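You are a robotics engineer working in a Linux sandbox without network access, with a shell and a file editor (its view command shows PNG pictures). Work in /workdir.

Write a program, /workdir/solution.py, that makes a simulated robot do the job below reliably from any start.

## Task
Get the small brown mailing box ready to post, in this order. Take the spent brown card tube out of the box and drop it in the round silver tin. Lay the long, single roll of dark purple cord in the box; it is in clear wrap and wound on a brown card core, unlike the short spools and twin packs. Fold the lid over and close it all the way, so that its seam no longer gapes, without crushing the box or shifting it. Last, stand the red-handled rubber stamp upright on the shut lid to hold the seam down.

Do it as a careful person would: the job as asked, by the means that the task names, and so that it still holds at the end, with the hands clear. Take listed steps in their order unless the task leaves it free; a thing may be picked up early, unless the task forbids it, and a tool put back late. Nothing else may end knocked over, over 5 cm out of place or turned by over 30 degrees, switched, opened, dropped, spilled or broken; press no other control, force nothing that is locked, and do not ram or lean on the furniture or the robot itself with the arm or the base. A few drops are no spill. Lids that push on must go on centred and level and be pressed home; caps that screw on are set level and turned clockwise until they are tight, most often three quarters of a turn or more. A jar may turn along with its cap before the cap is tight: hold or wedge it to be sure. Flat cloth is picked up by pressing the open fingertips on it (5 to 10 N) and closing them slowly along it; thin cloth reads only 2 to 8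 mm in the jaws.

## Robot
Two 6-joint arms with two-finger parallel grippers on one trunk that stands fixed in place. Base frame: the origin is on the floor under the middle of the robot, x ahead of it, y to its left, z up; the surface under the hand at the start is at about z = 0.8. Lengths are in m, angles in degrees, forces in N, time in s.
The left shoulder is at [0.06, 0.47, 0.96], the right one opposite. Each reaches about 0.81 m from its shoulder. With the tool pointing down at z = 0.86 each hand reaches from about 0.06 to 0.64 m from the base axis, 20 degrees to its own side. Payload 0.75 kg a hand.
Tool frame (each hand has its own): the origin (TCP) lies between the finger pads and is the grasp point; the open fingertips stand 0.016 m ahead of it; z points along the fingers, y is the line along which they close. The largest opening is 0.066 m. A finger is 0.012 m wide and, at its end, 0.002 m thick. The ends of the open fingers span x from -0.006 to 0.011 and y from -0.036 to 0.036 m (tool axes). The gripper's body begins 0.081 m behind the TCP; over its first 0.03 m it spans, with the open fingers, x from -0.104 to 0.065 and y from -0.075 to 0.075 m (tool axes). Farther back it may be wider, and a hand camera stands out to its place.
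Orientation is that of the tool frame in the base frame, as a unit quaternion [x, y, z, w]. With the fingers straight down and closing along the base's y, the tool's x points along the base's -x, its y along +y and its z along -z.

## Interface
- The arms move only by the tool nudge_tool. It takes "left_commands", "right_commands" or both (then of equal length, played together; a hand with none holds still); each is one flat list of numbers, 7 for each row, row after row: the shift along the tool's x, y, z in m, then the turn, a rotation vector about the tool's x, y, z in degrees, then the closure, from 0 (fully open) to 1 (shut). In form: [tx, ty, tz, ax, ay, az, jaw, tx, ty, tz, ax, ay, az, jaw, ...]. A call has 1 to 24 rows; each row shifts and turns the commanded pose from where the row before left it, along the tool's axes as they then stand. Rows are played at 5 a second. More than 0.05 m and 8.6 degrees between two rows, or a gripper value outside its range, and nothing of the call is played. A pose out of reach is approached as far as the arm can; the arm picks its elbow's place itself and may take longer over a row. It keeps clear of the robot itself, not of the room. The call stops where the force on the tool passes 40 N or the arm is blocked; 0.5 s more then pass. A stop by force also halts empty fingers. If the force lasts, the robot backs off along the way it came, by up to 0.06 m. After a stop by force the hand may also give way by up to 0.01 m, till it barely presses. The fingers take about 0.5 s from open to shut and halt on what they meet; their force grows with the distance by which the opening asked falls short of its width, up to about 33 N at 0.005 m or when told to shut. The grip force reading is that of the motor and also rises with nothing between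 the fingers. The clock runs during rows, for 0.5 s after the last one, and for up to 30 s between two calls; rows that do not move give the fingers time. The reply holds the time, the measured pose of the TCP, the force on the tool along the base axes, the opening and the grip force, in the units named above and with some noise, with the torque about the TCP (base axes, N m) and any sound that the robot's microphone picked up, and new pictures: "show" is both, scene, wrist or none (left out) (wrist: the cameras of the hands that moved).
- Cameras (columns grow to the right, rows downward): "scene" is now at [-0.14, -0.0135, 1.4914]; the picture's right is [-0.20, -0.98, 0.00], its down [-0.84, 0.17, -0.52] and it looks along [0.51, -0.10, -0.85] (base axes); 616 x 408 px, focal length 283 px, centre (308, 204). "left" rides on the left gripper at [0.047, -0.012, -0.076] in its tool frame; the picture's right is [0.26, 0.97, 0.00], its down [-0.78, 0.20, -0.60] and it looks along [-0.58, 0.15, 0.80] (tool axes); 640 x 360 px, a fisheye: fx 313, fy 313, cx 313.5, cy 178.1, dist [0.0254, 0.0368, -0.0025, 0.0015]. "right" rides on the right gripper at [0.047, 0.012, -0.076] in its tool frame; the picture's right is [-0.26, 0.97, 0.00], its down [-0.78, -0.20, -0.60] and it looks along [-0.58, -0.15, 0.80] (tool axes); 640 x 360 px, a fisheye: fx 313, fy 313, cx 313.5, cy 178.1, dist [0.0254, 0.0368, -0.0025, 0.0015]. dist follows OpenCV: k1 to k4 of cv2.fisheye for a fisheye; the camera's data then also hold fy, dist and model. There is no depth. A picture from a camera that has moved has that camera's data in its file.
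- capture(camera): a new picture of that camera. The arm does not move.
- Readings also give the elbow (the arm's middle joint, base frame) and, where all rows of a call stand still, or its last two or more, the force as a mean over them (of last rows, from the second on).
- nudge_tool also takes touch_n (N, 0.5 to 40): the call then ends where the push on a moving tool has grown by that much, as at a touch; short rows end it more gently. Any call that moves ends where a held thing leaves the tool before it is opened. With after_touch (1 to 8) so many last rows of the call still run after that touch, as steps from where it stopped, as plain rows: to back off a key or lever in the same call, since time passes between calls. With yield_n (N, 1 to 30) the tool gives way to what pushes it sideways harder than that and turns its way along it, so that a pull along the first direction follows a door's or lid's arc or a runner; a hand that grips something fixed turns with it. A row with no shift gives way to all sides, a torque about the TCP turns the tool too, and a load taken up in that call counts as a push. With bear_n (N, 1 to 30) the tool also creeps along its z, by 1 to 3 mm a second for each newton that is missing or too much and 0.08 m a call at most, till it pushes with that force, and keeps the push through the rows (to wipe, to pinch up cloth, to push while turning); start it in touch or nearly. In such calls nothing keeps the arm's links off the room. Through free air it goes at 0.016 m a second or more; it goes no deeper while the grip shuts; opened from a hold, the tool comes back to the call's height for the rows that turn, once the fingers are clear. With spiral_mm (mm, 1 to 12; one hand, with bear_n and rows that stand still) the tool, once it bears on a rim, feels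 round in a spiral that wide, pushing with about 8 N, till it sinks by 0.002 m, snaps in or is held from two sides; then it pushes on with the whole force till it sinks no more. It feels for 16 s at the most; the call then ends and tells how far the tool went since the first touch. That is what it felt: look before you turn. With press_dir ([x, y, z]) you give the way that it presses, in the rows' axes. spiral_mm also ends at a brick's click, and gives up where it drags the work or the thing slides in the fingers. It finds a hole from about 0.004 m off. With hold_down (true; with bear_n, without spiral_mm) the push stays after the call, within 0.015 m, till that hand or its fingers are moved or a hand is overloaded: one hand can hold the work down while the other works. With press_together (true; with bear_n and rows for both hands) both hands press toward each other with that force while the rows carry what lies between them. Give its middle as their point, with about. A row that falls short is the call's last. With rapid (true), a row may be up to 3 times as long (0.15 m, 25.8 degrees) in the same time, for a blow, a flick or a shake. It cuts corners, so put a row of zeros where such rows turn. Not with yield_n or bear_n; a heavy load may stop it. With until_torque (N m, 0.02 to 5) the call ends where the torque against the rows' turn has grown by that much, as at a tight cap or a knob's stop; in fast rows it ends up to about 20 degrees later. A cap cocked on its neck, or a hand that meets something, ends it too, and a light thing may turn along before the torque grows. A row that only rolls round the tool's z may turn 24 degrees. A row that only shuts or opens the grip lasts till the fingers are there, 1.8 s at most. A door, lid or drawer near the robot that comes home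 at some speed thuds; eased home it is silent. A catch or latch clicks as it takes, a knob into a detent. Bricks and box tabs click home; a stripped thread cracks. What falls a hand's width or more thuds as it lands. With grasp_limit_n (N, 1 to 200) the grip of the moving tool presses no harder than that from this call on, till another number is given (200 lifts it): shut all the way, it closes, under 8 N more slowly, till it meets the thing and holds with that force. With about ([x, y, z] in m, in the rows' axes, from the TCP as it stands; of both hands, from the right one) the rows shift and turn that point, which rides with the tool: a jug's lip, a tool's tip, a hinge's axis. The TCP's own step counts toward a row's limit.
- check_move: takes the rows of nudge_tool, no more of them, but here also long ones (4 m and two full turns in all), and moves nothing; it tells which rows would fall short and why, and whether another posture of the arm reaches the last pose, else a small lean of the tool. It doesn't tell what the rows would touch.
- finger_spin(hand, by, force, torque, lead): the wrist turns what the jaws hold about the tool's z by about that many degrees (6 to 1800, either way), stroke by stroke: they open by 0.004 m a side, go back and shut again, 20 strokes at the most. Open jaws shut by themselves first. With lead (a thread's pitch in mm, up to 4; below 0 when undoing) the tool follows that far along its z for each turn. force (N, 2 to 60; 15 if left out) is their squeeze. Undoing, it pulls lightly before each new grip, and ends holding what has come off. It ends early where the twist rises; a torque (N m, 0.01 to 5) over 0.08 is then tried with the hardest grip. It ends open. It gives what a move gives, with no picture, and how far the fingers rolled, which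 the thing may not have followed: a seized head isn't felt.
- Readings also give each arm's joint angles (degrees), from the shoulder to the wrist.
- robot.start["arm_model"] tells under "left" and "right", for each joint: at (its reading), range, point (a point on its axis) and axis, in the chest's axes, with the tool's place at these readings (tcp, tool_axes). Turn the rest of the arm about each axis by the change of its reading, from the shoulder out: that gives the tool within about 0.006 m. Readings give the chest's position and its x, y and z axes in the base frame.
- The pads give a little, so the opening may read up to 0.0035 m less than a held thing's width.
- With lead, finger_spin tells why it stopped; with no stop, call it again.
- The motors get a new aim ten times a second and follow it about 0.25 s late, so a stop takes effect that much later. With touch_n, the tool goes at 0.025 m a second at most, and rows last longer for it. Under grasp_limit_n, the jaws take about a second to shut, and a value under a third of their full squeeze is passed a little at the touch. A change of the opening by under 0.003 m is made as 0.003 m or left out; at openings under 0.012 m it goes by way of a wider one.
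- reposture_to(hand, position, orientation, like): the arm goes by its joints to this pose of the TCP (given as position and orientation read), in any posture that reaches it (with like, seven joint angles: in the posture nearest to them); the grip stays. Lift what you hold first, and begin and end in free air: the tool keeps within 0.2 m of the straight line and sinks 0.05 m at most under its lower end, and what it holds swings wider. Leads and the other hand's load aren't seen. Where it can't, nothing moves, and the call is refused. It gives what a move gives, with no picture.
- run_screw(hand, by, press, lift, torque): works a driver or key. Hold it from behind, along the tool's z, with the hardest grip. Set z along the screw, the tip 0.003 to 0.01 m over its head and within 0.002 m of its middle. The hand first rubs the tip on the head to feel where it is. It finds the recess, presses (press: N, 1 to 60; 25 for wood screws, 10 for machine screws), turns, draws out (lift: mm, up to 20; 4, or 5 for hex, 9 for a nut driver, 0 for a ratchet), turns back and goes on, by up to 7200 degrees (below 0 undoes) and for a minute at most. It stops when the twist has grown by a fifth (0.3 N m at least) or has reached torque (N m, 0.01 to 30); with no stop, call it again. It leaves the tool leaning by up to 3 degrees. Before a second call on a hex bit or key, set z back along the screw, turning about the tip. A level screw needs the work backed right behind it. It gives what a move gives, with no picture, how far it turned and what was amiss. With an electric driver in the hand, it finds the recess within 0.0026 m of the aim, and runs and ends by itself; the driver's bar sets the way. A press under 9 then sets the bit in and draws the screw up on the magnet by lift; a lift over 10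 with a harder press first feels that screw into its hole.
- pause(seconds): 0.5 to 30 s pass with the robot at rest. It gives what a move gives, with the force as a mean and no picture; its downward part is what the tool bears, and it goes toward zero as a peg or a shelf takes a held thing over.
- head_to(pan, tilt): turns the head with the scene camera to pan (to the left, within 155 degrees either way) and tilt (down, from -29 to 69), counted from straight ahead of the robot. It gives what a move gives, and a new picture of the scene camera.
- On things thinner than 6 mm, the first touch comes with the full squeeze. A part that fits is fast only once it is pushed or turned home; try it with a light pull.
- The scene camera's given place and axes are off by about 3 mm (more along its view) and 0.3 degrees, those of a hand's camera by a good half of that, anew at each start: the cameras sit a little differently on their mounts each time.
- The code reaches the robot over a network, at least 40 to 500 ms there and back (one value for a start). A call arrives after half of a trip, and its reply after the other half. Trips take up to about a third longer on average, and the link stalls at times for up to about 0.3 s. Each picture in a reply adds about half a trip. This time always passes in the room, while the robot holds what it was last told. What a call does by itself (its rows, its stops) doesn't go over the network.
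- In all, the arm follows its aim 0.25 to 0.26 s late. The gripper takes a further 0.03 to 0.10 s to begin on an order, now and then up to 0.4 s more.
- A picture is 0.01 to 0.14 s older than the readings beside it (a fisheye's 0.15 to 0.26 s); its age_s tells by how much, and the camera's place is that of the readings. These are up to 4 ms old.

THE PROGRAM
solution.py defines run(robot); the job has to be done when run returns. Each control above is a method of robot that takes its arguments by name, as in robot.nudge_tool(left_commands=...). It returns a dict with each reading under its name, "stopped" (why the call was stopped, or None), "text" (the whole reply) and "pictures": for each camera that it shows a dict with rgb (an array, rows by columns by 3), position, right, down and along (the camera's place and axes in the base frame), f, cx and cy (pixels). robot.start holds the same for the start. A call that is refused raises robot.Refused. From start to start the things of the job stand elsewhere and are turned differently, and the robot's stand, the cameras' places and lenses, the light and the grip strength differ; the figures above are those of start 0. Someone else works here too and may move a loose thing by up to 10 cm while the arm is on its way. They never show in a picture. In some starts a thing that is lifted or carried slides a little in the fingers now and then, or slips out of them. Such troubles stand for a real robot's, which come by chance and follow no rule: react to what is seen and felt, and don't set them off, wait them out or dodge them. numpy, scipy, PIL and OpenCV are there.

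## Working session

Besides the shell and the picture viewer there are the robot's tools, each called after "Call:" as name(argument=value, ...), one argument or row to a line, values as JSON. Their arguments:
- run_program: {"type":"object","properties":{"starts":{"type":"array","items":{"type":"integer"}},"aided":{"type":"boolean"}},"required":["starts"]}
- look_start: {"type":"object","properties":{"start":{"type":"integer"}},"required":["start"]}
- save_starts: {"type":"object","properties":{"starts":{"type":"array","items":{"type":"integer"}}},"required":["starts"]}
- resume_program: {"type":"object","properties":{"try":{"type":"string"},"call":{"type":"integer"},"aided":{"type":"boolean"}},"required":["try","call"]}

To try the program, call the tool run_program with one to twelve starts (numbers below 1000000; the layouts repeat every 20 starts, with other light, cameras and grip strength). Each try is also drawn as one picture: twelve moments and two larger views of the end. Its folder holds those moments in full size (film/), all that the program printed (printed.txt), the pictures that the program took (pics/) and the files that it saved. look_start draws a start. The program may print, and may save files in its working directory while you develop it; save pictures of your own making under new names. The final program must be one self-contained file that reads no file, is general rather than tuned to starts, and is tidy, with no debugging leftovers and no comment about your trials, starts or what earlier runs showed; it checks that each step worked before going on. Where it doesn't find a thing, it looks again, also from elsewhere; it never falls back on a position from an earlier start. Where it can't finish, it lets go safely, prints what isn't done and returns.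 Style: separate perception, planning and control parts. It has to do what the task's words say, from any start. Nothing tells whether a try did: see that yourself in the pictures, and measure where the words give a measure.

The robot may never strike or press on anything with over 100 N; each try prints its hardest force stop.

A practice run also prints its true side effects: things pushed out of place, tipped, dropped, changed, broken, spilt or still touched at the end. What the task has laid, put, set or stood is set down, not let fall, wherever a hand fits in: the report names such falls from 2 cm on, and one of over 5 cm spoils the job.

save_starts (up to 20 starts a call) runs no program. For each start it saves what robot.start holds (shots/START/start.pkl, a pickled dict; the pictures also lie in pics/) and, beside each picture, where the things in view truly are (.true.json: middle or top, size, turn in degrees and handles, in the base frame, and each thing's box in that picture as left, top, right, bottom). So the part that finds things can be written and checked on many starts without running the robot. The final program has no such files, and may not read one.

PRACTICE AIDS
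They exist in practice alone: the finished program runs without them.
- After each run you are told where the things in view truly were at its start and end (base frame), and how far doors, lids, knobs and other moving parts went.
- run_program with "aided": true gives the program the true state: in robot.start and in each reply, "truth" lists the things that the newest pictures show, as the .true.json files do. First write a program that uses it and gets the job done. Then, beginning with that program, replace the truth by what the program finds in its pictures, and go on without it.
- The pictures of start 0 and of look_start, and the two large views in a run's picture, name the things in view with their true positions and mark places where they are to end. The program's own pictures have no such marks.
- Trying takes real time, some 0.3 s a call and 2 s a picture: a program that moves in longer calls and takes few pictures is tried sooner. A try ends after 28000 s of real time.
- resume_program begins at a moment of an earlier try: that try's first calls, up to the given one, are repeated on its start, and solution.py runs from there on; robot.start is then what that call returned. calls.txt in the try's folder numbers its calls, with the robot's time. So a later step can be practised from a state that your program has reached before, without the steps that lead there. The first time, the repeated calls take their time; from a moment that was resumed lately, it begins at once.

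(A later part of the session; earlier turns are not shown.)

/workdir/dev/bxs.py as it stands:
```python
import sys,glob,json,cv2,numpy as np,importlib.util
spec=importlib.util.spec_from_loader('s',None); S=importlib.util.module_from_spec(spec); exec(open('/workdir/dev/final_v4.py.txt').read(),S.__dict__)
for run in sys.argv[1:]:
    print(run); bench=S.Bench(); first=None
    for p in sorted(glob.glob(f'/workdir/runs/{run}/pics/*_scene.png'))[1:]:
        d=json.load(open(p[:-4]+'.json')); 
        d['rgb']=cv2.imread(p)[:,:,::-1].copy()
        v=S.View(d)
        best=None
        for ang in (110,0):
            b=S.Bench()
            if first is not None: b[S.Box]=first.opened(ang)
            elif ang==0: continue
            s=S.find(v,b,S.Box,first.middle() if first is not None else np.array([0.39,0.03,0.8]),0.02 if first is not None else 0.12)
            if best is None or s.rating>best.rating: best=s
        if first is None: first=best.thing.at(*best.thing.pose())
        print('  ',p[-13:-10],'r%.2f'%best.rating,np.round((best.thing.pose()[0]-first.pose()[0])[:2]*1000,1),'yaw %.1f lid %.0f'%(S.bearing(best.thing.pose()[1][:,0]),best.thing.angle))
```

Call:
run_program(
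  starts=[384,385,386,387,388,389,390,391,392,393,394,395],
)

```text
start 384: the program ran to its end; ended at 260 s after 103 calls; force stops 0; side effects: none; picture: runs/081_start384/film.png
truly, at the start (base frame, m): spent card core middle [0.39, 0.0, 0.825], turned -90.0 degrees; scrap tin top [0.445, -0.243, 0.804], turned 166.0 degrees; wrapped purple cone middle [0.444, 0.176, 0.815], turned -90.0 degrees; mailing box top [0.39, 0.0, 0.804], turned 90.0 degrees; mailing box lid middle [0.318, 0.0, 0.901], turned to 110.0 degrees (shut 0.0, open 115.0); rubber stamp middle [0.368, -0.342, 0.839], turned -89.0 degrees; mailing box top top [0.314, 0.0, 0.905], turned 90.0 degrees; scrap tin middle [0.445, -0.243, 0.825], turned 166.0 degrees; kraft mailing box middle [0.39, 0.0, 0.821], turned 90.0 degrees; bench scale tare button middle [0.544, -0.255, 0.819], slid to -0.0 (shut 0.0, open 0.002); whale-fall blue cord spool middle [0.603, 0.089, 0.922], turned -90.0 degrees; jade blue cord spool middle [0.603, 0.059, 0.922], turned -90.0 degrees; prussian blue cord spool middle [0.603, 0.118, 0.922], turned -90.0 degrees; iceland blue cord spool middle [0.603, 0.148, 0.922], turned -90.0 degrees; kraft sample tray middle [0.62, 0.08, 0.944], turned -90.0 degrees; moonlight blue cord spool middle [0.632, 0.088, 0.956], turned -90.0 degrees
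truly, at the end (base frame, m): spent card core middle [0.439, -0.241, 0.825], turned -180.0 degrees; scrap tin top [0.445, -0.241, 0.804], turned 167.0 degrees; wrapped purple cone middle [0.388, -0.011, 0.817], turned 0.0 degrees; mailing box top [0.392, 0.002, 0.804], turned 90.0 degrees; mailing box lid middle [0.401, 0.002, 0.842], turned to -0.0 degrees (shut 0.0, open 115.0); rubber stamp middle [0.41, 0.004, 0.883], turned -43.0 degrees; mailing box top top [0.407, 0.002, 0.844], turned 90.0 degrees; sponge middle [0.32, -0.6, 0.816]; scrap tin middle [0.445, -0.241, 0.825], turned 167.0 degrees; empty bobbin middle [0.535, 0.545, 0.822], turned 110.0 degrees; empty bobbin middle [0.525, 0.59, 0.822], turned 70.0 degrees; wrapped ivory spool middle [0.554, 0.444, 0.814], turned 46.0 degrees; wrapped coral spool middle [0.538, 0.336, 0.814], turned 72.0 degrees; wrapped lilac spool middle [0.527, 0.292, 0.814], turned 174.0 degrees; red cord sample sachet middle [0.55, -0.565, 0.801], turned -86.0 degrees; blue cord cone middle [0.605, 0.5, 0.862], turned -90.0 degrees
truly, parts that move: mailing box lid turns from 0 (shut) to 115 (open) degrees: 110 at the start, -0 to 110.1 on the way, -0 at the end; bench scale tare button slides from 0 (shut) to 2 (open) mm: -0 at the start, -0 to -0 on the way, -0 at the end; spray bottle trigger turns from 0 (shut) to 20 (open) degrees: -0 at the start, -0 to -0 on the way, -0 at the end
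The box is ready to post.

start 385: the program ran to its end; ended at 458 s after 187 calls; force stops 0; side effects: mailer was pushed out of place; picture: runs/081_start385/film.png
truly, at the start (base frame, m): spent card core middle [0.39, 0.1, 0.825], turned -90.0 degrees; scrap tin top [0.412, -0.088, 0.804], turned -139.0 degrees; wrapped purple cone middle [0.444, 0.276, 0.815], turned -90.0 degrees; mailing box top [0.39, 0.1, 0.804], turned 90.0 degrees; mailing box lid middle [0.318, 0.1, 0.901], turned to 110.0 degrees (shut 0.0, open 115.0); rubber stamp middle [0.3, -0.183, 0.839], turned 72.0 degrees; mailing box top top [0.314, 0.1, 0.905], turned 90.0 degrees; scrap tin middle [0.412, -0.088, 0.825], turned -139.0 degrees; kraft mailing box middle [0.39, 0.1, 0.821], turned 90.0 degrees; whale-fall blue cord spool middle [0.603, 0.189, 0.922], turned -90.0 degrees; prussian blue cord spool middle [0.603, 0.218, 0.922], turned -90.0 degrees; jade blue cord spool middle [0.603, 0.159, 0.922], turned -90.0 degrees; iceland blue cord spool middle [0.603, 0.248, 0.922], turned -90.0 degrees; moonlight blue cord spool middle [0.632, 0.188, 0.956], turned -90.0 degrees; wave blue cord spool middle [0.632, 0.218, 0.956], turned -90.0 degrees; kraft sample tray middle [0.62, 0.18, 0.944], turned -90.0 degrees
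truly, at the end (base frame, m): spent card core middle [0.417, -0.093, 0.825], turned -40.0 degrees; scrap tin top [0.412, -0.088, 0.804], turned -139.0 degrees; mailing box lid middle [0.401, 0.045, 0.842], turned to -0.0 degrees (shut 0.0, open 115.0); rubber stamp middle [0.409, 0.045, 0.883], turned 57.0 degrees; mailing box top top [0.407, 0.044, 0.844], turned 86.0 degrees; sponge middle [0.32, -0.5, 0.816]; spray bottle trigger middle [0.388, -0.707, 1.025], turned to -0.0 degrees (shut 0.0, open 20.0); spray bottle middle [0.42, -0.725, 0.935], turned -30.0 degrees; wrapped lilac spool middle [0.527, 0.391, 0.814], turned 174.0 degrees; wrapped coral spool middle [0.538, 0.436, 0.814], turned 72.0 degrees; red cord sample sachet middle [0.55, -0.465, 0.801], turned -86.0 degrees; green cord sample sachet middle [0.54, -0.545, 0.801], turned -96.0 degrees; wrapped ivory spool middle [0.554, 0.543, 0.814], turned 46.0 degrees; empty bobbin middle [0.535, 0.645, 0.822], turned 110.0 degrees; blossom twin pack middle [0.585, 0.489, 0.814], turned -52.0 degrees; yellow cord sample sachet middle [0.55, -0.625, 0.801], turned -81.0 degrees
truly, parts that move: mailing box lid turns from 0 (shut) to 115 (open) degrees: 110 at the start, -0 to 111.5 on the way, -0 at the end; bench scale tare button slides from 0 (shut) to 2 (open) mm: -0 at the start, -0 to -0 on the way, -0 at the end; spray bottle trigger turns from 0 (shut) to 20 (open) degrees: -0 at the start, -0 to -0 on the way, -0 at the end
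The box is ready to post.

start 386: the program ran to its end; ended at 243 s after 91 calls; force stops 0; side effects: none; picture: runs/081_start386/film.png
truly, at the start (base frame, m): spent card core middle [0.39, 0.0, 0.825], turned -90.0 degrees; scrap tin top [0.44, -0.137, 0.804], turned 20.0 degrees; wrapped purple cone middle [0.444, 0.176, 0.815], turned -90.0 degrees; mailing box top [0.39, 0.0, 0.804], turned 90.0 degrees; mailing box lid middle [0.318, 0.0, 0.901], turned to 110.0 degrees (shut 0.0, open 115.0); rubber stamp middle [0.296, -0.259, 0.839], turned -105.0 degrees; mailing box top top [0.314, 0.0, 0.905], turned 90.0 degrees; scrap tin middle [0.44, -0.137, 0.825], turned 20.0 degrees; kraft mailing box middle [0.39, 0.0, 0.821], turned 90.0 degrees; bench scale tare button middle [0.544, -0.255, 0.819], slid to -0.0 (shut 0.0, open 0.002); whale-fall blue cord spool middle [0.603, 0.089, 0.922], turned -90.0 degrees; prussian blue cord spool middle [0.603, 0.118, 0.922], turned -90.0 degrees; jade blue cord spool middle [0.603, 0.059, 0.922], turned -90.0 degrees; iceland blue cord spool middle [0.603, 0.148, 0.922], turned -90.0 degrees; kraft sample tray middle [0.62, 0.08, 0.944], turned -90.0 degrees; moonlight blue cord spool middle [0.632, 0.088, 0.956], turned -90.0 degrees
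truly, at the end (base frame, m): spent card core middle [0.437, -0.142, 0.825], turned -163.0 degrees; scrap tin top [0.44, -0.137, 0.804], turned 20.0 degrees; wrapped purple cone middle [0.388, -0.004, 0.818], turned -179.0 degrees; mailing box top [0.392, 0.001, 0.804], turned 91.0 degrees; mailing box lid middle [0.401, 0.001, 0.842], turned to -0.0 degrees (shut 0.0, open 115.0); rubber stamp middle [0.409, 0.002, 0.883], turned -90.0 degrees; mailing box top top [0.407, 0.001, 0.844], turned 91.0 degrees; sponge middle [0.32, -0.6, 0.816]; wrapped ivory spool middle [0.554, 0.444, 0.814], turned 46.0 degrees; wrapped coral spool middle [0.538, 0.336, 0.814], turned 72.0 degrees; red cord sample sachet middle [0.55, -0.565, 0.801], turned -86.0 degrees; wrapped lilac spool middle [0.527, 0.292, 0.814], turned 174.0 degrees; blue cord cone middle [0.605, 0.5, 0.862], turned -90.0 degrees; blossom twin pack middle [0.585, 0.389, 0.814], turned -52.0 degrees; green cord sample sachet middle [0.54, -0.645, 0.801], turned -96.0 degrees; bench scale tare button middle [0.544, -0.255, 0.819], slid to -0.0 (shut 0.0, open 0.002)
truly, parts that move: mailing box lid turns from 0 (shut) to 115 (open) degrees: 110 at the start, -0 to 114.8 on the way, -0 at the end; bench scale tare button slides from 0 (shut) to 2 (open) mm: -0 at the start, -0 to -0 on the way, -0 at the end; spray bottle trigger turns from 0 (shut) to 20 (open) degrees: -0 at the start, -0 to -0 on the way, -0 at the end
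The box is ready to post.

start 387: the program ran to its end; ended at 258 s after 97 calls; force stops 0; side effects: none; picture: runs/081_start387/film.png
truly, at the start (base frame, m): spent card core middle [0.39, 0.0, 0.825], turned -90.0 degrees; scrap tin top [0.407, -0.234, 0.804], turned 25.0 degrees; wrapped purple cone middle [0.444, 0.176, 0.815], turned -90.0 degrees; mailing box top [0.39, 0.0, 0.804], turned 90.0 degrees; mailing box lid middle [0.318, 0.0, 0.901], turned to 110.0 degrees (shut 0.0, open 115.0); rubber stamp middle [0.313, -0.305, 0.839], turned 134.0 degrees; mailing box top top [0.314, 0.0, 0.905], turned 90.0 degrees; scrap tin middle [0.407, -0.234, 0.825], turned 25.0 degrees; kraft mailing box middle [0.39, 0.0, 0.821], turned 90.0 degrees; bench scale tare button middle [0.544, -0.255, 0.819], slid to -0.0 (shut 0.0, open 0.002); prussian blue cord spool middle [0.603, 0.118, 0.922], turned -90.0 degrees; iceland blue cord spool middle [0.603, 0.148, 0.922], turned -90.0 degrees; whale-fall blue cord spool middle [0.603, 0.089, 0.922], turned -90.0 degrees; jade blue cord spool middle [0.603, 0.059, 0.922], turned -90.0 degrees; wave blue cord spool middle [0.632, 0.118, 0.956], turned -90.0 degrees; sea blue cord spool middle [0.632, 0.147, 0.956], turned -90.0 degrees
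truly, at the end (base frame, m): spent card core middle [0.405, -0.236, 0.825], turned 179.0 degrees; scrap tin top [0.407, -0.234, 0.804], turned 25.0 degrees; mailing box lid middle [0.4, -0.001, 0.842], turned to -0.0 degrees (shut 0.0, open 115.0); rubber stamp middle [0.412, 0.004, 0.883], turned 164.0 degrees; mailing box top top [0.406, -0.001, 0.844], turned 90.0 degrees; sponge middle [0.32, -0.6, 0.816]; scrap tin middle [0.407, -0.234, 0.825], turned 25.0 degrees; empty bobbin middle [0.535, 0.545, 0.822], turned 110.0 degrees; spray bottle trigger middle [0.388, -0.807, 1.025], turned to -0.0 degrees (shut 0.0, open 20.0); empty bobbin middle [0.525, 0.59, 0.822], turned 70.0 degrees; wrapped ivory spool middle [0.554, 0.444, 0.814], turned 46.0 degrees; wrapped coral spool middle [0.538, 0.336, 0.814], turned 72.0 degrees; wrapped lilac spool middle [0.527, 0.292, 0.814], turned 174.0 degrees; blue cord cone middle [0.605, 0.5, 0.862], turned -90.0 degrees; red cord sample sachet middle [0.55, -0.565, 0.801], turned -86.0 degrees; blossom twin pack middle [0.585, 0.389, 0.814], turned -52.0 degrees
truly, parts that move: mailing box lid turns from 0 (shut) to 115 (open) degrees: 110 at the start, -0 to 110.1 on the way, -0 at the end; bench scale tare button slides from 0 (shut) to 2 (open) mm: -0 at the start, -0 to -0 on the way, -0 at the end; spray bottle trigger turns from 0 (shut) to 20 (open) degrees: -0 at the start, -0 to -0 on the way, -0 at the end
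The box is ready to post.

start 388: the program ran to its end; ended at 241 s after 91 calls; force stops 0; side effects: none; picture: runs/081_start388/film.png
truly, at the start (base frame, m): spent card core middle [0.39, 0.1, 0.825], turned -90.0 degrees; scrap tin top [0.444, -0.169, 0.804], turned 177.0 degrees; wrapped purple cone middle [0.444, 0.276, 0.815], turned -90.0 degrees; mailing box top [0.39, 0.1, 0.804], turned 90.0 degrees; mailing box lid middle [0.318, 0.1, 0.901], turned to 110.0 degrees (shut 0.0, open 115.0); rubber stamp middle [0.266, -0.222, 0.839], turned 49.0 degrees; mailing box top top [0.314, 0.1, 0.905], turned 90.0 degrees; kraft mailing box middle [0.39, 0.1, 0.821], turned 90.0 degrees; scrap tin middle [0.444, -0.169, 0.825], turned 177.0 degrees; jade blue cord spool middle [0.603, 0.159, 0.922], turned -90.0 degrees; whale-fall blue cord spool middle [0.603, 0.189, 0.922], turned -90.0 degrees; prussian blue cord spool middle [0.603, 0.218, 0.922], turned -90.0 degrees; iceland blue cord spool middle [0.603, 0.248, 0.922], turned -90.0 degrees; kraft sample tray middle [0.62, 0.18, 0.944], turned -90.0 degrees; moonlight blue cord spool middle [0.632, 0.188, 0.956], turned -90.0 degrees; wave blue cord spool middle [0.632, 0.218, 0.956], turned -90.0 degrees
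truly, at the end (base frame, m): spent card core middle [0.449, -0.163, 0.815], turned -46.0 degrees; scrap tin top [0.444, -0.169, 0.804], turned 177.0 degrees; mailing box top [0.392, 0.099, 0.804], turned 90.0 degrees; mailing box lid middle [0.401, 0.099, 0.842], turned to -0.0 degrees (shut 0.0, open 115.0); rubber stamp middle [0.415, 0.099, 0.883], turned 169.0 degrees; mailing box top top [0.407, 0.099, 0.844], turned 90.0 degrees; sponge middle [0.32, -0.5, 0.816]; spray bottle trigger middle [0.388, -0.707, 1.025], turned to -0.0 degrees (shut 0.0, open 20.0); spray bottle middle [0.42, -0.725, 0.935], turned -30.0 degrees; wrapped lilac spool middle [0.527, 0.391, 0.814], turned 174.0 degrees; wrapped coral spool middle [0.538, 0.436, 0.814], turned 72.0 degrees; red cord sample sachet middle [0.55, -0.465, 0.801], turned -86.0 degrees; green cord sample sachet middle [0.54, -0.545, 0.801], turned -96.0 degrees; wrapped ivory spool middle [0.554, 0.543, 0.814], turned 46.0 degrees; scrap tin middle [0.444, -0.169, 0.825], turned 177.0 degrees; blossom twin pack middle [0.585, 0.489, 0.814], turned -52.0 degrees
truly, parts that move: mailing box lid turns from 0 (shut) to 115 (open) degrees: 110 at the start, -0 to 110.3 on the way, -0 at the end; bench scale tare button slides from 0 (shut) to 2 (open) mm: -0 at the start, -0 to -0 on the way, -0 at the end; spray bottle trigger turns from 0 (shut) to 20 (open) degrees: -0 at the start, -0 to -0 on the way, -0 at the end
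The box is ready to post.

start 389: the program ran to its end; ended at 231 s after 91 calls; force stops 0; side effects: none; picture: runs/081_start389/film.png
truly, at the start (base frame, m): spent card core middle [0.39, 0.1, 0.825], turned -90.0 degrees; scrap tin top [0.448, -0.101, 0.804], turned 16.0 degrees; wrapped purple cone middle [0.444, 0.276, 0.815], turned -90.0 degrees; mailing box top [0.39, 0.1, 0.804], turned 90.0 degrees; mailing box lid middle [0.318, 0.1, 0.901], turned to 110.0 degrees (shut 0.0, open 115.0); rubber stamp middle [0.288, -0.133, 0.839], turned 130.0 degrees; mailing box top top [0.314, 0.1, 0.905], turned 90.0 degrees; scrap tin middle [0.448, -0.101, 0.825], turned 16.0 degrees; kraft mailing box middle [0.39, 0.1, 0.821], turned 90.0 degrees; iceland blue cord spool middle [0.603, 0.248, 0.922], turned -90.0 degrees; prussian blue cord spool middle [0.603, 0.218, 0.922], turned -90.0 degrees; whale-fall blue cord spool middle [0.603, 0.189, 0.922], turned -90.0 degrees; sea blue cord spool middle [0.632, 0.247, 0.956], turned -90.0 degrees; wave blue cord spool middle [0.632, 0.218, 0.956], turned -90.0 degrees; jade blue cord spool middle [0.603, 0.159, 0.922], turned -90.0 degrees; moonlight blue cord spool middle [0.632, 0.188, 0.956], turned -90.0 degrees
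truly, at the end (base frame, m): spent card core middle [0.454, -0.095, 0.815], turned 137.0 degrees; scrap tin top [0.448, -0.101, 0.804], turned 16.0 degrees; mailing box top [0.391, 0.1, 0.804], turned 90.0 degrees; mailing box lid middle [0.4, 0.1, 0.842], turned to -0.0 degrees (shut 0.0, open 115.0); rubber stamp middle [0.41, 0.099, 0.883], turned 160.0 degrees; mailing box top top [0.406, 0.1, 0.844], turned 90.0 degrees; sponge middle [0.32, -0.5, 0.816]; spray bottle trigger middle [0.388, -0.707, 1.025], turned to -0.0 degrees (shut 0.0, open 20.0); spray bottle middle [0.42, -0.725, 0.935], turned -30.0 degrees; wrapped lilac spool middle [0.527, 0.391, 0.814], turned 174.0 degrees; wrapped coral spool middle [0.538, 0.436, 0.814], turned 72.0 degrees; red cord sample sachet middle [0.55, -0.465, 0.801], turned -86.0 degrees; green cord sample sachet middle [0.54, -0.545, 0.801], turned -96.0 degrees; wrapped ivory spool middle [0.554, 0.543, 0.814], turned 46.0 degrees; empty bobbin middle [0.535, 0.645, 0.822], turned 110.0 degrees; yellow cord sample sachet middle [0.55, -0.625, 0.801], turned -81.0 degrees
truly, parts that move: mailing box lid turns from 0 (shut) to 115 (open) degrees: 110 at the start, -0 to 110.1 on the way, -0 at the end; bench scale tare button slides from 0 (shut) to 2 (open) mm: -0 at the start, -0 to -0 on the way, -0 at the end; spray bottle trigger turns from 0 (shut) to 20 (open) degrees: -0 at the start, -0 to -0 on the way, -0 at the end
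The box is ready to post.

start 390: the program ran to its end; ended at 232 s after 96 calls; force stops 0; side effects: none; picture: runs/081_start390/film.png
truly, at the start (base frame, m): spent card core middle [0.39, 0.1, 0.825], turned -90.0 degrees; scrap tin top [0.442, -0.182, 0.804], turned 84.0 degrees; wrapped purple cone middle [0.444, 0.276, 0.815], turned -90.0 degrees; mailing box top [0.39, 0.1, 0.804], turned 90.0 degrees; mailing box lid middle [0.318, 0.1, 0.901], turned to 110.0 degrees (shut 0.0, open 115.0); rubber stamp middle [0.381, -0.069, 0.839], turned 18.0 degrees; mailing box top top [0.314, 0.1, 0.905], turned 90.0 degrees; kraft mailing box middle [0.39, 0.1, 0.821], turned 90.0 degrees; iceland blue cord spool middle [0.603, 0.248, 0.922], turned -90.0 degrees; prussian blue cord spool middle [0.603, 0.218, 0.922], turned -90.0 degrees; whale-fall blue cord spool middle [0.603, 0.189, 0.922], turned -90.0 degrees; scrap tin middle [0.442, -0.182, 0.825], turned 84.0 degrees; sea blue cord spool middle [0.632, 0.247, 0.956], turned -90.0 degrees; jade blue cord spool middle [0.603, 0.159, 0.922], turned -90.0 degrees; wave blue cord spool middle [0.632, 0.218, 0.956], turned -90.0 degrees; moonlight blue cord spool middle [0.632, 0.188, 0.956], turned -90.0 degrees
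truly, at the end (base frame, m): spent card core middle [0.449, -0.176, 0.815], turned 121.0 degrees; mailing box top [0.393, 0.099, 0.804], turned 90.0 degrees; mailing box lid middle [0.402, 0.099, 0.842], turned to -0.0 degrees (shut 0.0, open 115.0); rubber stamp middle [0.41, 0.097, 0.883], turned 32.0 degrees; mailing box top top [0.408, 0.099, 0.844], turned 90.0 degrees; sponge middle [0.32, -0.5, 0.816]; spray bottle trigger middle [0.388, -0.707, 1.025], turned to -0.0 degrees (shut 0.0, open 20.0); spray bottle middle [0.42, -0.725, 0.935], turned -30.0 degrees; wrapped lilac spool middle [0.527, 0.391, 0.814], turned 174.0 degrees; wrapped coral spool middle [0.538, 0.436, 0.814], turned 72.0 degrees; red cord sample sachet middle [0.55, -0.465, 0.801], turned -86.0 degrees; green cord sample sachet middle [0.54, -0.545, 0.801], turned -96.0 degrees; wrapped ivory spool middle [0.554, 0.543, 0.814], turned 46.0 degrees; scrap tin middle [0.442, -0.182, 0.825], turned 84.0 degrees; empty bobbin middle [0.535, 0.645, 0.822], turned 110.0 degrees; blossom twin pack middle [0.585, 0.489, 0.814], turned -52.0 degrees
truly, parts that move: mailing box lid turns from 0 (shut) to 115 (open) degrees: 110 at the start, -0 to 110.2 on the way, -0 at the end; bench scale tare button slides from 0 (shut) to 2 (open) mm: -0 at the start, -0 to -0 on the way, -0 at the end; spray bottle trigger turns from 0 (shut) to 20 (open) degrees: -0 at the start, -0 to -0 on the way, -0 at the end; printer power switch turns from -12 (shut) to 12 (open) degrees: -12 at the start, -12 to -12 on the way, -12 at the end
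The box is ready to post.

start 391: the program ran to its end; ended at 234 s after 93 calls; force stops 0; side effects: none; picture: runs/081_start391/film.png
truly, at the start (base frame, m): spent card core middle [0.39, 0.0, 0.825], turned -90.0 degrees; scrap tin top [0.374, -0.141, 0.804], turned 151.0 degrees; wrapped purple cone middle [0.444, 0.176, 0.815], turned -90.0 degrees; mailing box top [0.39, 0.0, 0.804], turned 90.0 degrees; mailing box lid middle [0.318, 0.0, 0.901], turned to 110.0 degrees (shut 0.0, open 115.0); rubber stamp middle [0.259, -0.251, 0.839], turned -40.0 degrees; mailing box top top [0.314, 0.0, 0.905], turned 90.0 degrees; scrap tin middle [0.374, -0.141, 0.825], turned 151.0 degrees; kraft mailing box middle [0.39, 0.0, 0.821], turned 90.0 degrees; whale-fall blue cord spool middle [0.603, 0.089, 0.922], turned -90.0 degrees; jade blue cord spool middle [0.603, 0.059, 0.922], turned -90.0 degrees; prussian blue cord spool middle [0.603, 0.118, 0.922], turned -90.0 degrees; iceland blue cord spool middle [0.603, 0.148, 0.922], turned -90.0 degrees; kraft sample tray middle [0.62, 0.08, 0.944], turned -90.0 degrees; moonlight blue cord spool middle [0.632, 0.088, 0.956], turned -90.0 degrees; wave blue cord spool middle [0.632, 0.118, 0.956], turned -90.0 degrees
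truly, at the end (base frame, m): spent card core middle [0.371, -0.148, 0.825], turned -165.0 degrees; scrap tin top [0.374, -0.141, 0.804], turned 151.0 degrees; mailing box lid middle [0.402, 0.0, 0.842], turned to -0.0 degrees (shut 0.0, open 115.0); rubber stamp middle [0.414, 0.004, 0.883], turned -26.0 degrees; mailing box top top [0.408, 0.0, 0.844], turned 89.0 degrees; sponge middle [0.32, -0.6, 0.816]; spray bottle trigger middle [0.388, -0.807, 1.025], turned to -0.0 degrees (shut 0.0, open 20.0); empty bobbin middle [0.525, 0.59, 0.822], turned 70.0 degrees; wrapped ivory spool middle [0.554, 0.443, 0.814], turned 46.0 degrees; scrap tin middle [0.374, -0.141, 0.825], turned 151.0 degrees; wrapped coral spool middle [0.538, 0.336, 0.814], turned 72.0 degrees; red cord sample sachet middle [0.55, -0.565, 0.801], turned -86.0 degrees; wrapped lilac spool middle [0.527, 0.291, 0.814], turned 174.0 degrees; blue cord cone middle [0.605, 0.5, 0.862], turned -90.0 degrees; blossom twin pack middle [0.585, 0.389, 0.814], turned -52.0 degrees; green cord sample sachet middle [0.54, -0.645, 0.801], turned -96.0 degrees
truly, parts that move: mailing box lid turns from 0 (shut) to 115 (open) degrees: 110 at the start, -0 to 110.7 on the way, -0 at the end; bench scale tare button slides from 0 (shut) to 2 (open) mm: -0 at the start, -0 to -0 on the way, -0 at the end; spray bottle trigger turns from 0 (shut) to 20 (open) degrees: -0 at the start, -0 to -0 on the way, -0 at the end
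The box is ready to post.

start 392: the program ran to its end; ended at 291 s after 124 calls; force stops 0; side effects: none; picture: runs/081_start392/film.png
truly, at the start (base frame, m): spent card core middle [0.39, 0.0, 0.825], turned -90.0 degrees; scrap tin top [0.463, -0.249, 0.804], turned 11.0 degrees; wrapped purple cone middle [0.444, 0.176, 0.815], turned -90.0 degrees; mailing box top [0.39, 0.0, 0.804], turned 90.0 degrees; mailing box lid middle [0.318, 0.0, 0.901], turned to 110.0 degrees (shut 0.0, open 115.0); rubber stamp middle [0.344, -0.172, 0.839], turned 25.0 degrees; mailing box top top [0.314, 0.0, 0.905], turned 90.0 degrees; kraft mailing box middle [0.39, 0.0, 0.821], turned 90.0 degrees; scrap tin middle [0.463, -0.249, 0.825], turned 11.0 degrees; bench scale tare button middle [0.544, -0.255, 0.819], slid to -0.0 (shut 0.0, open 0.002); prussian blue cord spool middle [0.603, 0.118, 0.922], turned -90.0 degrees; whale-fall blue cord spool middle [0.603, 0.089, 0.922], turned -90.0 degrees; iceland blue cord spool middle [0.603, 0.148, 0.922], turned -90.0 degrees; jade blue cord spool middle [0.603, 0.059, 0.922], turned -90.0 degrees; navy twin pack middle [0.562, -0.06, 0.814], turned -93.0 degrees; kraft sample tray middle [0.62, 0.08, 0.944], turned -90.0 degrees
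truly, at the end (base frame, m): spent card core middle [0.457, -0.251, 0.825], turned -179.0 degrees; scrap tin top [0.462, -0.249, 0.804], turned 12.0 degrees; mailing box lid middle [0.4, 0.001, 0.842], turned to -0.0 degrees (shut 0.0, open 115.0); rubber stamp middle [0.41, 0.003, 0.883], turned 41.0 degrees; mailing box top top [0.405, 0.001, 0.844], turned 90.0 degrees; sponge middle [0.32, -0.6, 0.816]; spray bottle trigger middle [0.388, -0.807, 1.025], turned to -0.0 degrees (shut 0.0, open 20.0); scrap tin middle [0.462, -0.249, 0.825], turned 12.0 degrees; empty bobbin middle [0.535, 0.545, 0.822], turned 110.0 degrees; wrapped ivory spool middle [0.554, 0.444, 0.814], turned 46.0 degrees; wrapped coral spool middle [0.538, 0.336, 0.814], turned 72.0 degrees; wrapped lilac spool middle [0.527, 0.292, 0.814], turned 174.0 degrees; red cord sample sachet middle [0.55, -0.565, 0.801], turned -86.0 degrees; blue cord cone middle [0.605, 0.5, 0.862], turned -90.0 degrees; green cord sample sachet middle [0.54, -0.645, 0.801], turned -96.0 degrees; blossom twin pack middle [0.585, 0.389, 0.814], turned -52.0 degrees
truly, parts that move: mailing box lid turns from 0 (shut) to 115 (open) degrees: 110 at the start, -0 to 110.1 on the way, -0 at the end; bench scale tare button slides from 0 (shut) to 2 (open) mm: -0 at the start, -0 to -0 on the way, -0 at the end; spray bottle trigger turns from 0 (shut) to 20 (open) degrees: -0 at the start, -0 to -0 on the way, -0 at the end
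The box is ready to post.

start 393: the program ran to its end; ended at 258 s after 96 calls; force stops 0; side effects: none; picture: runs/081_start393/film.png
truly, at the start (base frame, m): spent card core middle [0.39, 0.0, 0.825], turned -90.0 degrees; scrap tin top [0.463, -0.257, 0.804], turned 6.0 degrees; wrapped purple cone middle [0.444, 0.176, 0.815], turned -90.0 degrees; mailing box top [0.39, 0.0, 0.804], turned 90.0 degrees; mailing box lid middle [0.318, 0.0, 0.901], turned to 110.0 degrees (shut 0.0, open 115.0); rubber stamp middle [0.343, -0.354, 0.839], turned -114.0 degrees; mailing box top top [0.314, 0.0, 0.905], turned 90.0 degrees; kraft mailing box middle [0.39, 0.0, 0.821], turned 90.0 degrees; scrap tin middle [0.463, -0.257, 0.825], turned 6.0 degrees; jade blue cord spool middle [0.603, 0.059, 0.922], turned -90.0 degrees; whale-fall blue cord spool middle [0.603, 0.089, 0.922], turned -90.0 degrees; bench scale tare button middle [0.544, -0.255, 0.819], slid to -0.0 (shut 0.0, open 0.002); prussian blue cord spool middle [0.603, 0.118, 0.922], turned -90.0 degrees; iceland blue cord spool middle [0.603, 0.148, 0.922], turned -90.0 degrees; kraft sample tray middle [0.62, 0.08, 0.944], turned -90.0 degrees; moonlight blue cord spool middle [0.632, 0.088, 0.956], turned -90.0 degrees
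truly, at the end (base frame, m): spent card core middle [0.456, -0.259, 0.825], turned -179.0 degrees; scrap tin top [0.463, -0.257, 0.804], turned 6.0 degrees; wrapped purple cone middle [0.395, 0.008, 0.818], turned -177.0 degrees; mailing box top [0.393, 0.002, 0.804], turned 90.0 degrees; mailing box lid middle [0.402, 0.002, 0.842], turned to -0.0 degrees (shut 0.0, open 115.0); rubber stamp middle [0.413, 0.004, 0.883], turned -83.0 degrees; mailing box top top [0.408, 0.002, 0.844], turned 90.0 degrees; sponge middle [0.32, -0.6, 0.816]; scrap tin middle [0.463, -0.257, 0.825], turned 6.0 degrees; empty bobbin middle [0.535, 0.545, 0.822], turned 110.0 degrees; empty bobbin middle [0.525, 0.59, 0.822], turned 70.0 degrees; wrapped ivory spool middle [0.554, 0.443, 0.814], turned 46.0 degrees; wrapped coral spool middle [0.538, 0.336, 0.814], turned 72.0 degrees; wrapped lilac spool middle [0.527, 0.291, 0.814], turned 174.0 degrees; red cord sample sachet middle [0.55, -0.565, 0.801], turned -86.0 degrees; blue cord cone middle [0.605, 0.5, 0.862], turned -90.0 degrees
truly, parts that move: mailing box lid turns from 0 (shut) to 115 (open) degrees: 110 at the start, -0 to 110.2 on the way, -0 at the end; bench scale tare button slides from 0 (shut) to 2 (open) mm: -0 at the start, -0 to -0 on the way, -0 at the end; spray bottle trigger turns from 0 (shut) to 20 (open) degrees: -0 at the start, -0 to -0 on the way, -0 at the end
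The box is ready to post.

start 394: the program ran to its end; ended at 261 s after 101 calls; force stops 0; side effects: none; picture: runs/081_start394/film.png
truly, at the start (base frame, m): spent card core middle [0.39, 0.0, 0.825], turned -90.0 degrees; scrap tin top [0.395, -0.237, 0.804], turned 3.0 degrees; wrapped purple cone middle [0.444, 0.176, 0.815], turned -90.0 degrees; mailing box top [0.39, 0.0, 0.804], turned 90.0 degrees; mailing box lid middle [0.318, 0.0, 0.901], turned to 110.0 degrees (shut 0.0, open 115.0); rubber stamp middle [0.451, -0.36, 0.839], turned 31.0 degrees; mailing box top top [0.314, 0.0, 0.905], turned 90.0 degrees; kraft mailing box middle [0.39, 0.0, 0.821], turned 90.0 degrees; scrap tin middle [0.395, -0.237, 0.825], turned 3.0 degrees; whale-fall blue cord spool middle [0.603, 0.089, 0.922], turned -90.0 degrees; prussian blue cord spool middle [0.603, 0.118, 0.922], turned -90.0 degrees; jade blue cord spool middle [0.603, 0.059, 0.922], turned -90.0 degrees; iceland blue cord spool middle [0.603, 0.148, 0.922], turned -90.0 degrees; kraft sample tray middle [0.62, 0.08, 0.944], turned -90.0 degrees; moonlight blue cord spool middle [0.632, 0.088, 0.956], turned -90.0 degrees; wave blue cord spool middle [0.632, 0.118, 0.956], turned -90.0 degrees
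truly, at the end (base frame, m): spent card core middle [0.388, -0.238, 0.825], turned -179.0 degrees; scrap tin top [0.395, -0.237, 0.804], turned 3.0 degrees; wrapped purple cone middle [0.383, -0.002, 0.818], turned -179.0 degrees; mailing box top [0.391, 0.001, 0.804], turned 90.0 degrees; mailing box lid middle [0.4, 0.001, 0.842], turned to -0.0 degrees (shut 0.0, open 115.0); rubber stamp middle [0.409, 0.0, 0.883], turned 76.0 degrees; mailing box top top [0.406, 0.001, 0.844], turned 90.0 degrees; sponge middle [0.32, -0.6, 0.816]; scrap tin middle [0.395, -0.237, 0.825], turned 3.0 degrees; wrapped ivory spool middle [0.554, 0.443, 0.814], turned 46.0 degrees; wrapped coral spool middle [0.538, 0.336, 0.814], turned 72.0 degrees; wrapped lilac spool middle [0.527, 0.291, 0.814], turned 174.0 degrees; red cord sample sachet middle [0.55, -0.565, 0.801], turned -86.0 degrees; blue cord cone middle [0.605, 0.5, 0.862], turned -90.0 degrees; blossom twin pack middle [0.585, 0.389, 0.814], turned -52.0 degrees; green cord sample sachet middle [0.54, -0.645, 0.801], turned -96.0 degrees
truly, parts that move: mailing box lid turns from 0 (shut) to 115 (open) degrees: 110 at the start, -0 to 114.9 on the way, -0 at the end; bench scale tare button slides from 0 (shut) to 2 (open) mm: -0 at the start, -0 to -0 on the way, -0 at the end; spray bottle trigger turns from 0 (shut) to 20 (open) degrees: -0 at the start, -0 to -0 on the way, -0 at the end; printer power switch turns from -12 (shut) to 12 (open) degrees: -12 at the start, -12 to -12 on the way, -12 at the end; print button slides from 0 (shut) to 2 (open) mm: -0 at the start, -0 to -0 on the way, -0 at the end
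The box is ready to post.

start 395: the program ran to its end; ended at 318 s after 112 calls; force stops 0; side effects: none; picture: runs/081_start395/film.png
truly, at the start (base frame, m): spent card core middle [0.39, 0.05, 0.825], turned -90.0 degrees; scrap tin top [0.296, -0.128, 0.804], turned -77.0 degrees; wrapped purple cone middle [0.444, 0.226, 0.815], turned -90.0 degrees; mailing box top [0.39, 0.05, 0.804], turned 90.0 degrees; mailing box lid middle [0.318, 0.05, 0.901], turned to 110.0 degrees (shut 0.0, open 115.0); rubber stamp middle [0.394, -0.27, 0.839], turned 16.0 degrees; mailing box top top [0.314, 0.05, 0.905], turned 90.0 degrees; scrap tin middle [0.296, -0.128, 0.825], turned -77.0 degrees; kraft mailing box middle [0.39, 0.05, 0.821], turned 90.0 degrees; bench scale tare button middle [0.544, -0.205, 0.819], slid to -0.0 (shut 0.0, open 0.002); prussian blue cord spool middle [0.603, 0.168, 0.922], turned -90.0 degrees; whale-fall blue cord spool middle [0.603, 0.139, 0.922], turned -90.0 degrees; iceland blue cord spool middle [0.603, 0.198, 0.922], turned -90.0 degrees; jade blue cord spool middle [0.603, 0.109, 0.922], turned -90.0 degrees; wave blue cord spool middle [0.632, 0.168, 0.956], turned -90.0 degrees; sea blue cord spool middle [0.632, 0.197, 0.956], turned -90.0 degrees
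truly, at the end (base frame, m): spent card core middle [0.291, -0.126, 0.825], turned -31.0 degrees; scrap tin top [0.292, -0.127, 0.804], turned -75.0 degrees; mailing box top [0.391, 0.049, 0.804], turned 90.0 degrees; mailing box lid middle [0.4, 0.049, 0.842], turned to -0.0 degrees (shut 0.0, open 115.0); rubber stamp middle [0.41, 0.051, 0.883], turned 62.0 degrees; mailing box top top [0.406, 0.049, 0.844], turned 90.0 degrees; sponge middle [0.32, -0.55, 0.816]; spray bottle trigger middle [0.388, -0.757, 1.025], turned to -0.0 degrees (shut 0.0, open 20.0); scrap tin middle [0.292, -0.127, 0.825], turned -75.0 degrees; wrapped coral spool middle [0.538, 0.386, 0.814], turned 72.0 degrees; wrapped lilac spool middle [0.527, 0.341, 0.814], turned 174.0 degrees; wrapped ivory spool middle [0.554, 0.493, 0.814], turned 46.0 degrees; red cord sample sachet middle [0.55, -0.515, 0.801], turned -86.0 degrees; spray bottle middle [0.42, -0.775, 0.935], turned -30.0 degrees; empty bobbin middle [0.525, 0.64, 0.822], turned 70.0 degrees; green cord sample sachet middle [0.54, -0.595, 0.801], turned -96.0 degrees
truly, parts that move: mailing box lid turns from 0 (shut) to 115 (open) degrees: 110 at the start, -0 to 110.1 on the way, -0 at the end; bench scale tare button slides from 0 (shut) to 2 (open) mm: -0 at the start, -0 to -0 on the way, -0 at the end; spray bottle trigger turns from 0 (shut) to 20 (open) degrees: -0 at the start, -0 to -0 on the way, -0 at the end
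The box is ready to post.
```

```bash
cd /workdir/dev; python3 bxs.py 081_start385 2>&1 | cut -c1-60; ls ../runs/081_start385/pics | grep png | tr '\n' ' '
```

```text
081_start385
   004 r0.97 [0. 0.] yaw 1.2 lid 110
   009 r0.99 [0.  0.3] yaw 1.1 lid 110
   030 r0.96 [ 0.4 -0.6] yaw 0.4 lid 111
   031 r0.96 [ 0.3 -0.6] yaw 0.3 lid 111
   041 r0.96 [-0.5  0.1] yaw 1.7 lid 111
   042 r0.96 [-0.5 -0. ] yaw 1.6 lid 111
   061 r0.89 [ -1.8 -15.3] yaw -1.6 lid 111
   062 r0.89 [ -1.8 -15.3] yaw -1.6 lid 111
   071 r0.85 [ -1.9 -15.5] yaw -1.6 lid 111
   072 r0.85 [ -1.9 -15.4] yaw -1.6 lid 111
   082 r0.83 [ -1.3 -23.5] yaw -0.9 lid 110
   083 r0.83 [ -1.4 -23.5] yaw -0.9 lid 111
   097 r0.65 [ -0.6 -21.9] yaw -1.9 lid -4
   098 r0.65 [ -0.7 -22.2] yaw -2.3 lid -4
   110 r0.63 [ -1.  -33.7] yaw -3.2 lid -4
   111 r0.62 [ -0.9 -33.7] yaw -3.2 lid -4
   140 r0.39 [1.  8.4] yaw -2.5 lid -4
   141 r0.47 [ -0.9 -31. ] yaw -3.8 lid -4
   164 r0.33 [-29.9 -32.5] yaw -7.4 lid -3
   183 r0.37 [  6.5 -13.9] yaw -4.2 lid -1
   184 r0.37 [  6.4 -14.5] yaw -4.2 lid -1
   189 r0.37 [  6.7 -14.2] yaw -4.1 lid -1
000_left.png 000_right.png 000_scene.png 004_scene.png 008_left.png 009_scene.png 011_left.png 015_left.png 023_left.png 030_scene.png 031_scene.png 034_left.png 037_left.png 040_left.png 041_scene.png 042_scene.png 044_left.png 047_left.png 051_left.png 061_scene.png 062_scene.png 065_left.png 070_left.png 071_scene.png 072_scene.png 075_left.png 079_left.png 082_scene.png 083_scene.png 086_left.png 090_left.png 097_scene.png 098_scene.png 101_left.png 105_left.png 110_scene.png 111_scene.png 114_left.png 117_left.png 126_left.png 140_scene.png 141_scene.png 143_left.png 145_left.png 163_left.png 164_scene.png 171_left.png 182_left.png 183_scene.png 184_scene.png 188_right.png 189_scene.png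 191_right.png 193_right.png 200_right.png 213_right.png 
```

View /workdir/runs/081_start385/film.png

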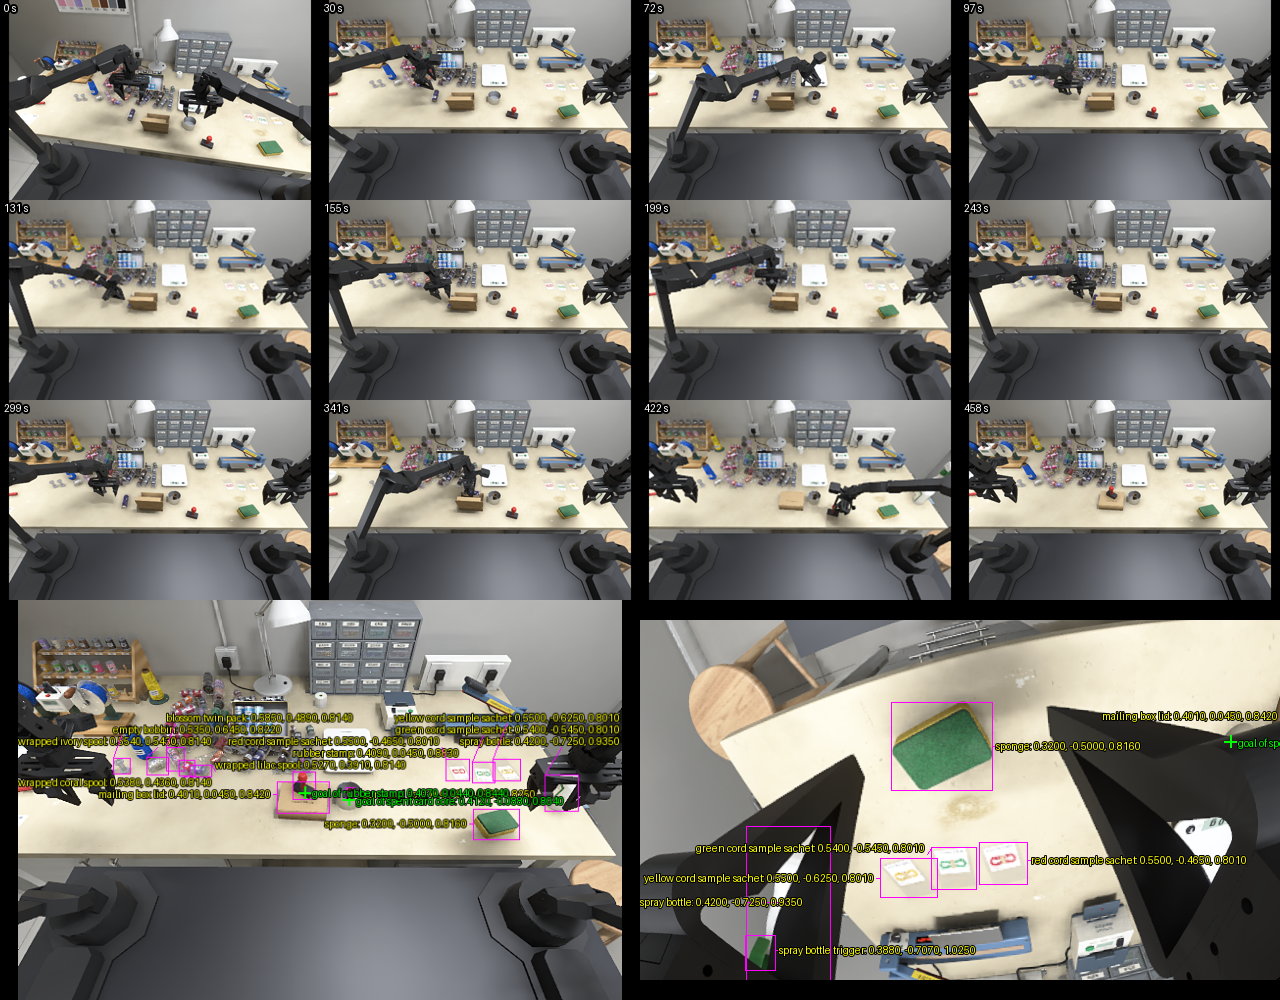

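```bash
cd /workdir/dev; python3 - <<'EOF'
import cv2,numpy as np,glob
d='081_start385'; ims=[]
for n in (37,40,44,47,51,65,70,75,79,86,90,101,105,114,117,126):
    p=glob.glob(f'/workdir/runs/{d}/pics/{int(n):03d}_*.png')[0]
    im=cv2.resize(cv2.imread(p)[:,60:580],(364,252),interpolation=cv2.INTER_AREA); cv2.putText(im,p[-12:-4],(3,14),0,0.5,(0,0,255),1); ims.append(im)
cv2.imwrite('/workdir/dev/m.png',np.vstack([np.hstack(ims[i:i+4]) for i in range(0,len(ims),4)]))
EOF
cat replay.py | head -30; sed -n 262,285p ../src/10_things.py
```

```text
# practice only: feed the logged replies of an earlier try up to a call, then go on live (use with resume_program)
def _replay(path, upto):
    import pickle
    old = pickle.load(open(path, 'rb'))
    class Fed:
        def __init__(self, robot):
            self._r, self._n, self.start, self.Refused = robot, 0, old[0], robot.Refused
            globals()['FED'] = self
        def __getattr__(self, name):
            def g(**kw):
                if self._n < upto:
                    if name == 'pause' and old[self._n + 1]['call'][0] != name: return old[self._n]
                    self._n += 1
                    assert old[self._n]['call'][0] == name, (self._n, name)
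                    return old[self._n]
                return getattr(self._r, name)(**kw)
            return g
    return Fed
    def blocks(self, *left_out):
        return self.FIXTURES + [block for thing in self.others(*left_out) for block in thing.blocks()]

    def holder(self, point):
        """The kind of container that the point is in or close to, if any."""
        kind = max((Tin, Box), key=lambda kind: self[kind].inset(point))
        return kind if self[kind].inset(point) > -0.04 else None

    def admits(self, thing):
        """Whether the thing could rest where it is: borne on both sides of its middle, and in no wall."""
        if not isinstance(thing, Portable):
            return True
        balls, axis = thing.balls(), thing.pose()[1][:, 2]
        gaps, further = (self.wall_gaps(balls + step * axis) - thing.BALL for step in (0, 0.002))
        propped = (gaps < 0.01) & (abs(further - gaps) > 0.0005)      # a wall that runs alongside bears nothing
        borne = propped | (balls[:, 2] - self.floor(balls, type(thing)) - thing.BALL < 0.01)
        reach = (balls - balls.mean(0))[borne, :2] @ axis[:2]
        return gaps[thing.SOLID].min() > -0.003 and (reach < 0.003).any() and (reach > -0.003).any()

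    def opening(self, thing):
        """How wide the fingers are to be open as they come to the thing."""
        return thing.OPENINGS[int(self.wall_gaps(placed(thing.pose(), thing.handle())) < 0.055)]

    def wall_gaps(self, points):
```

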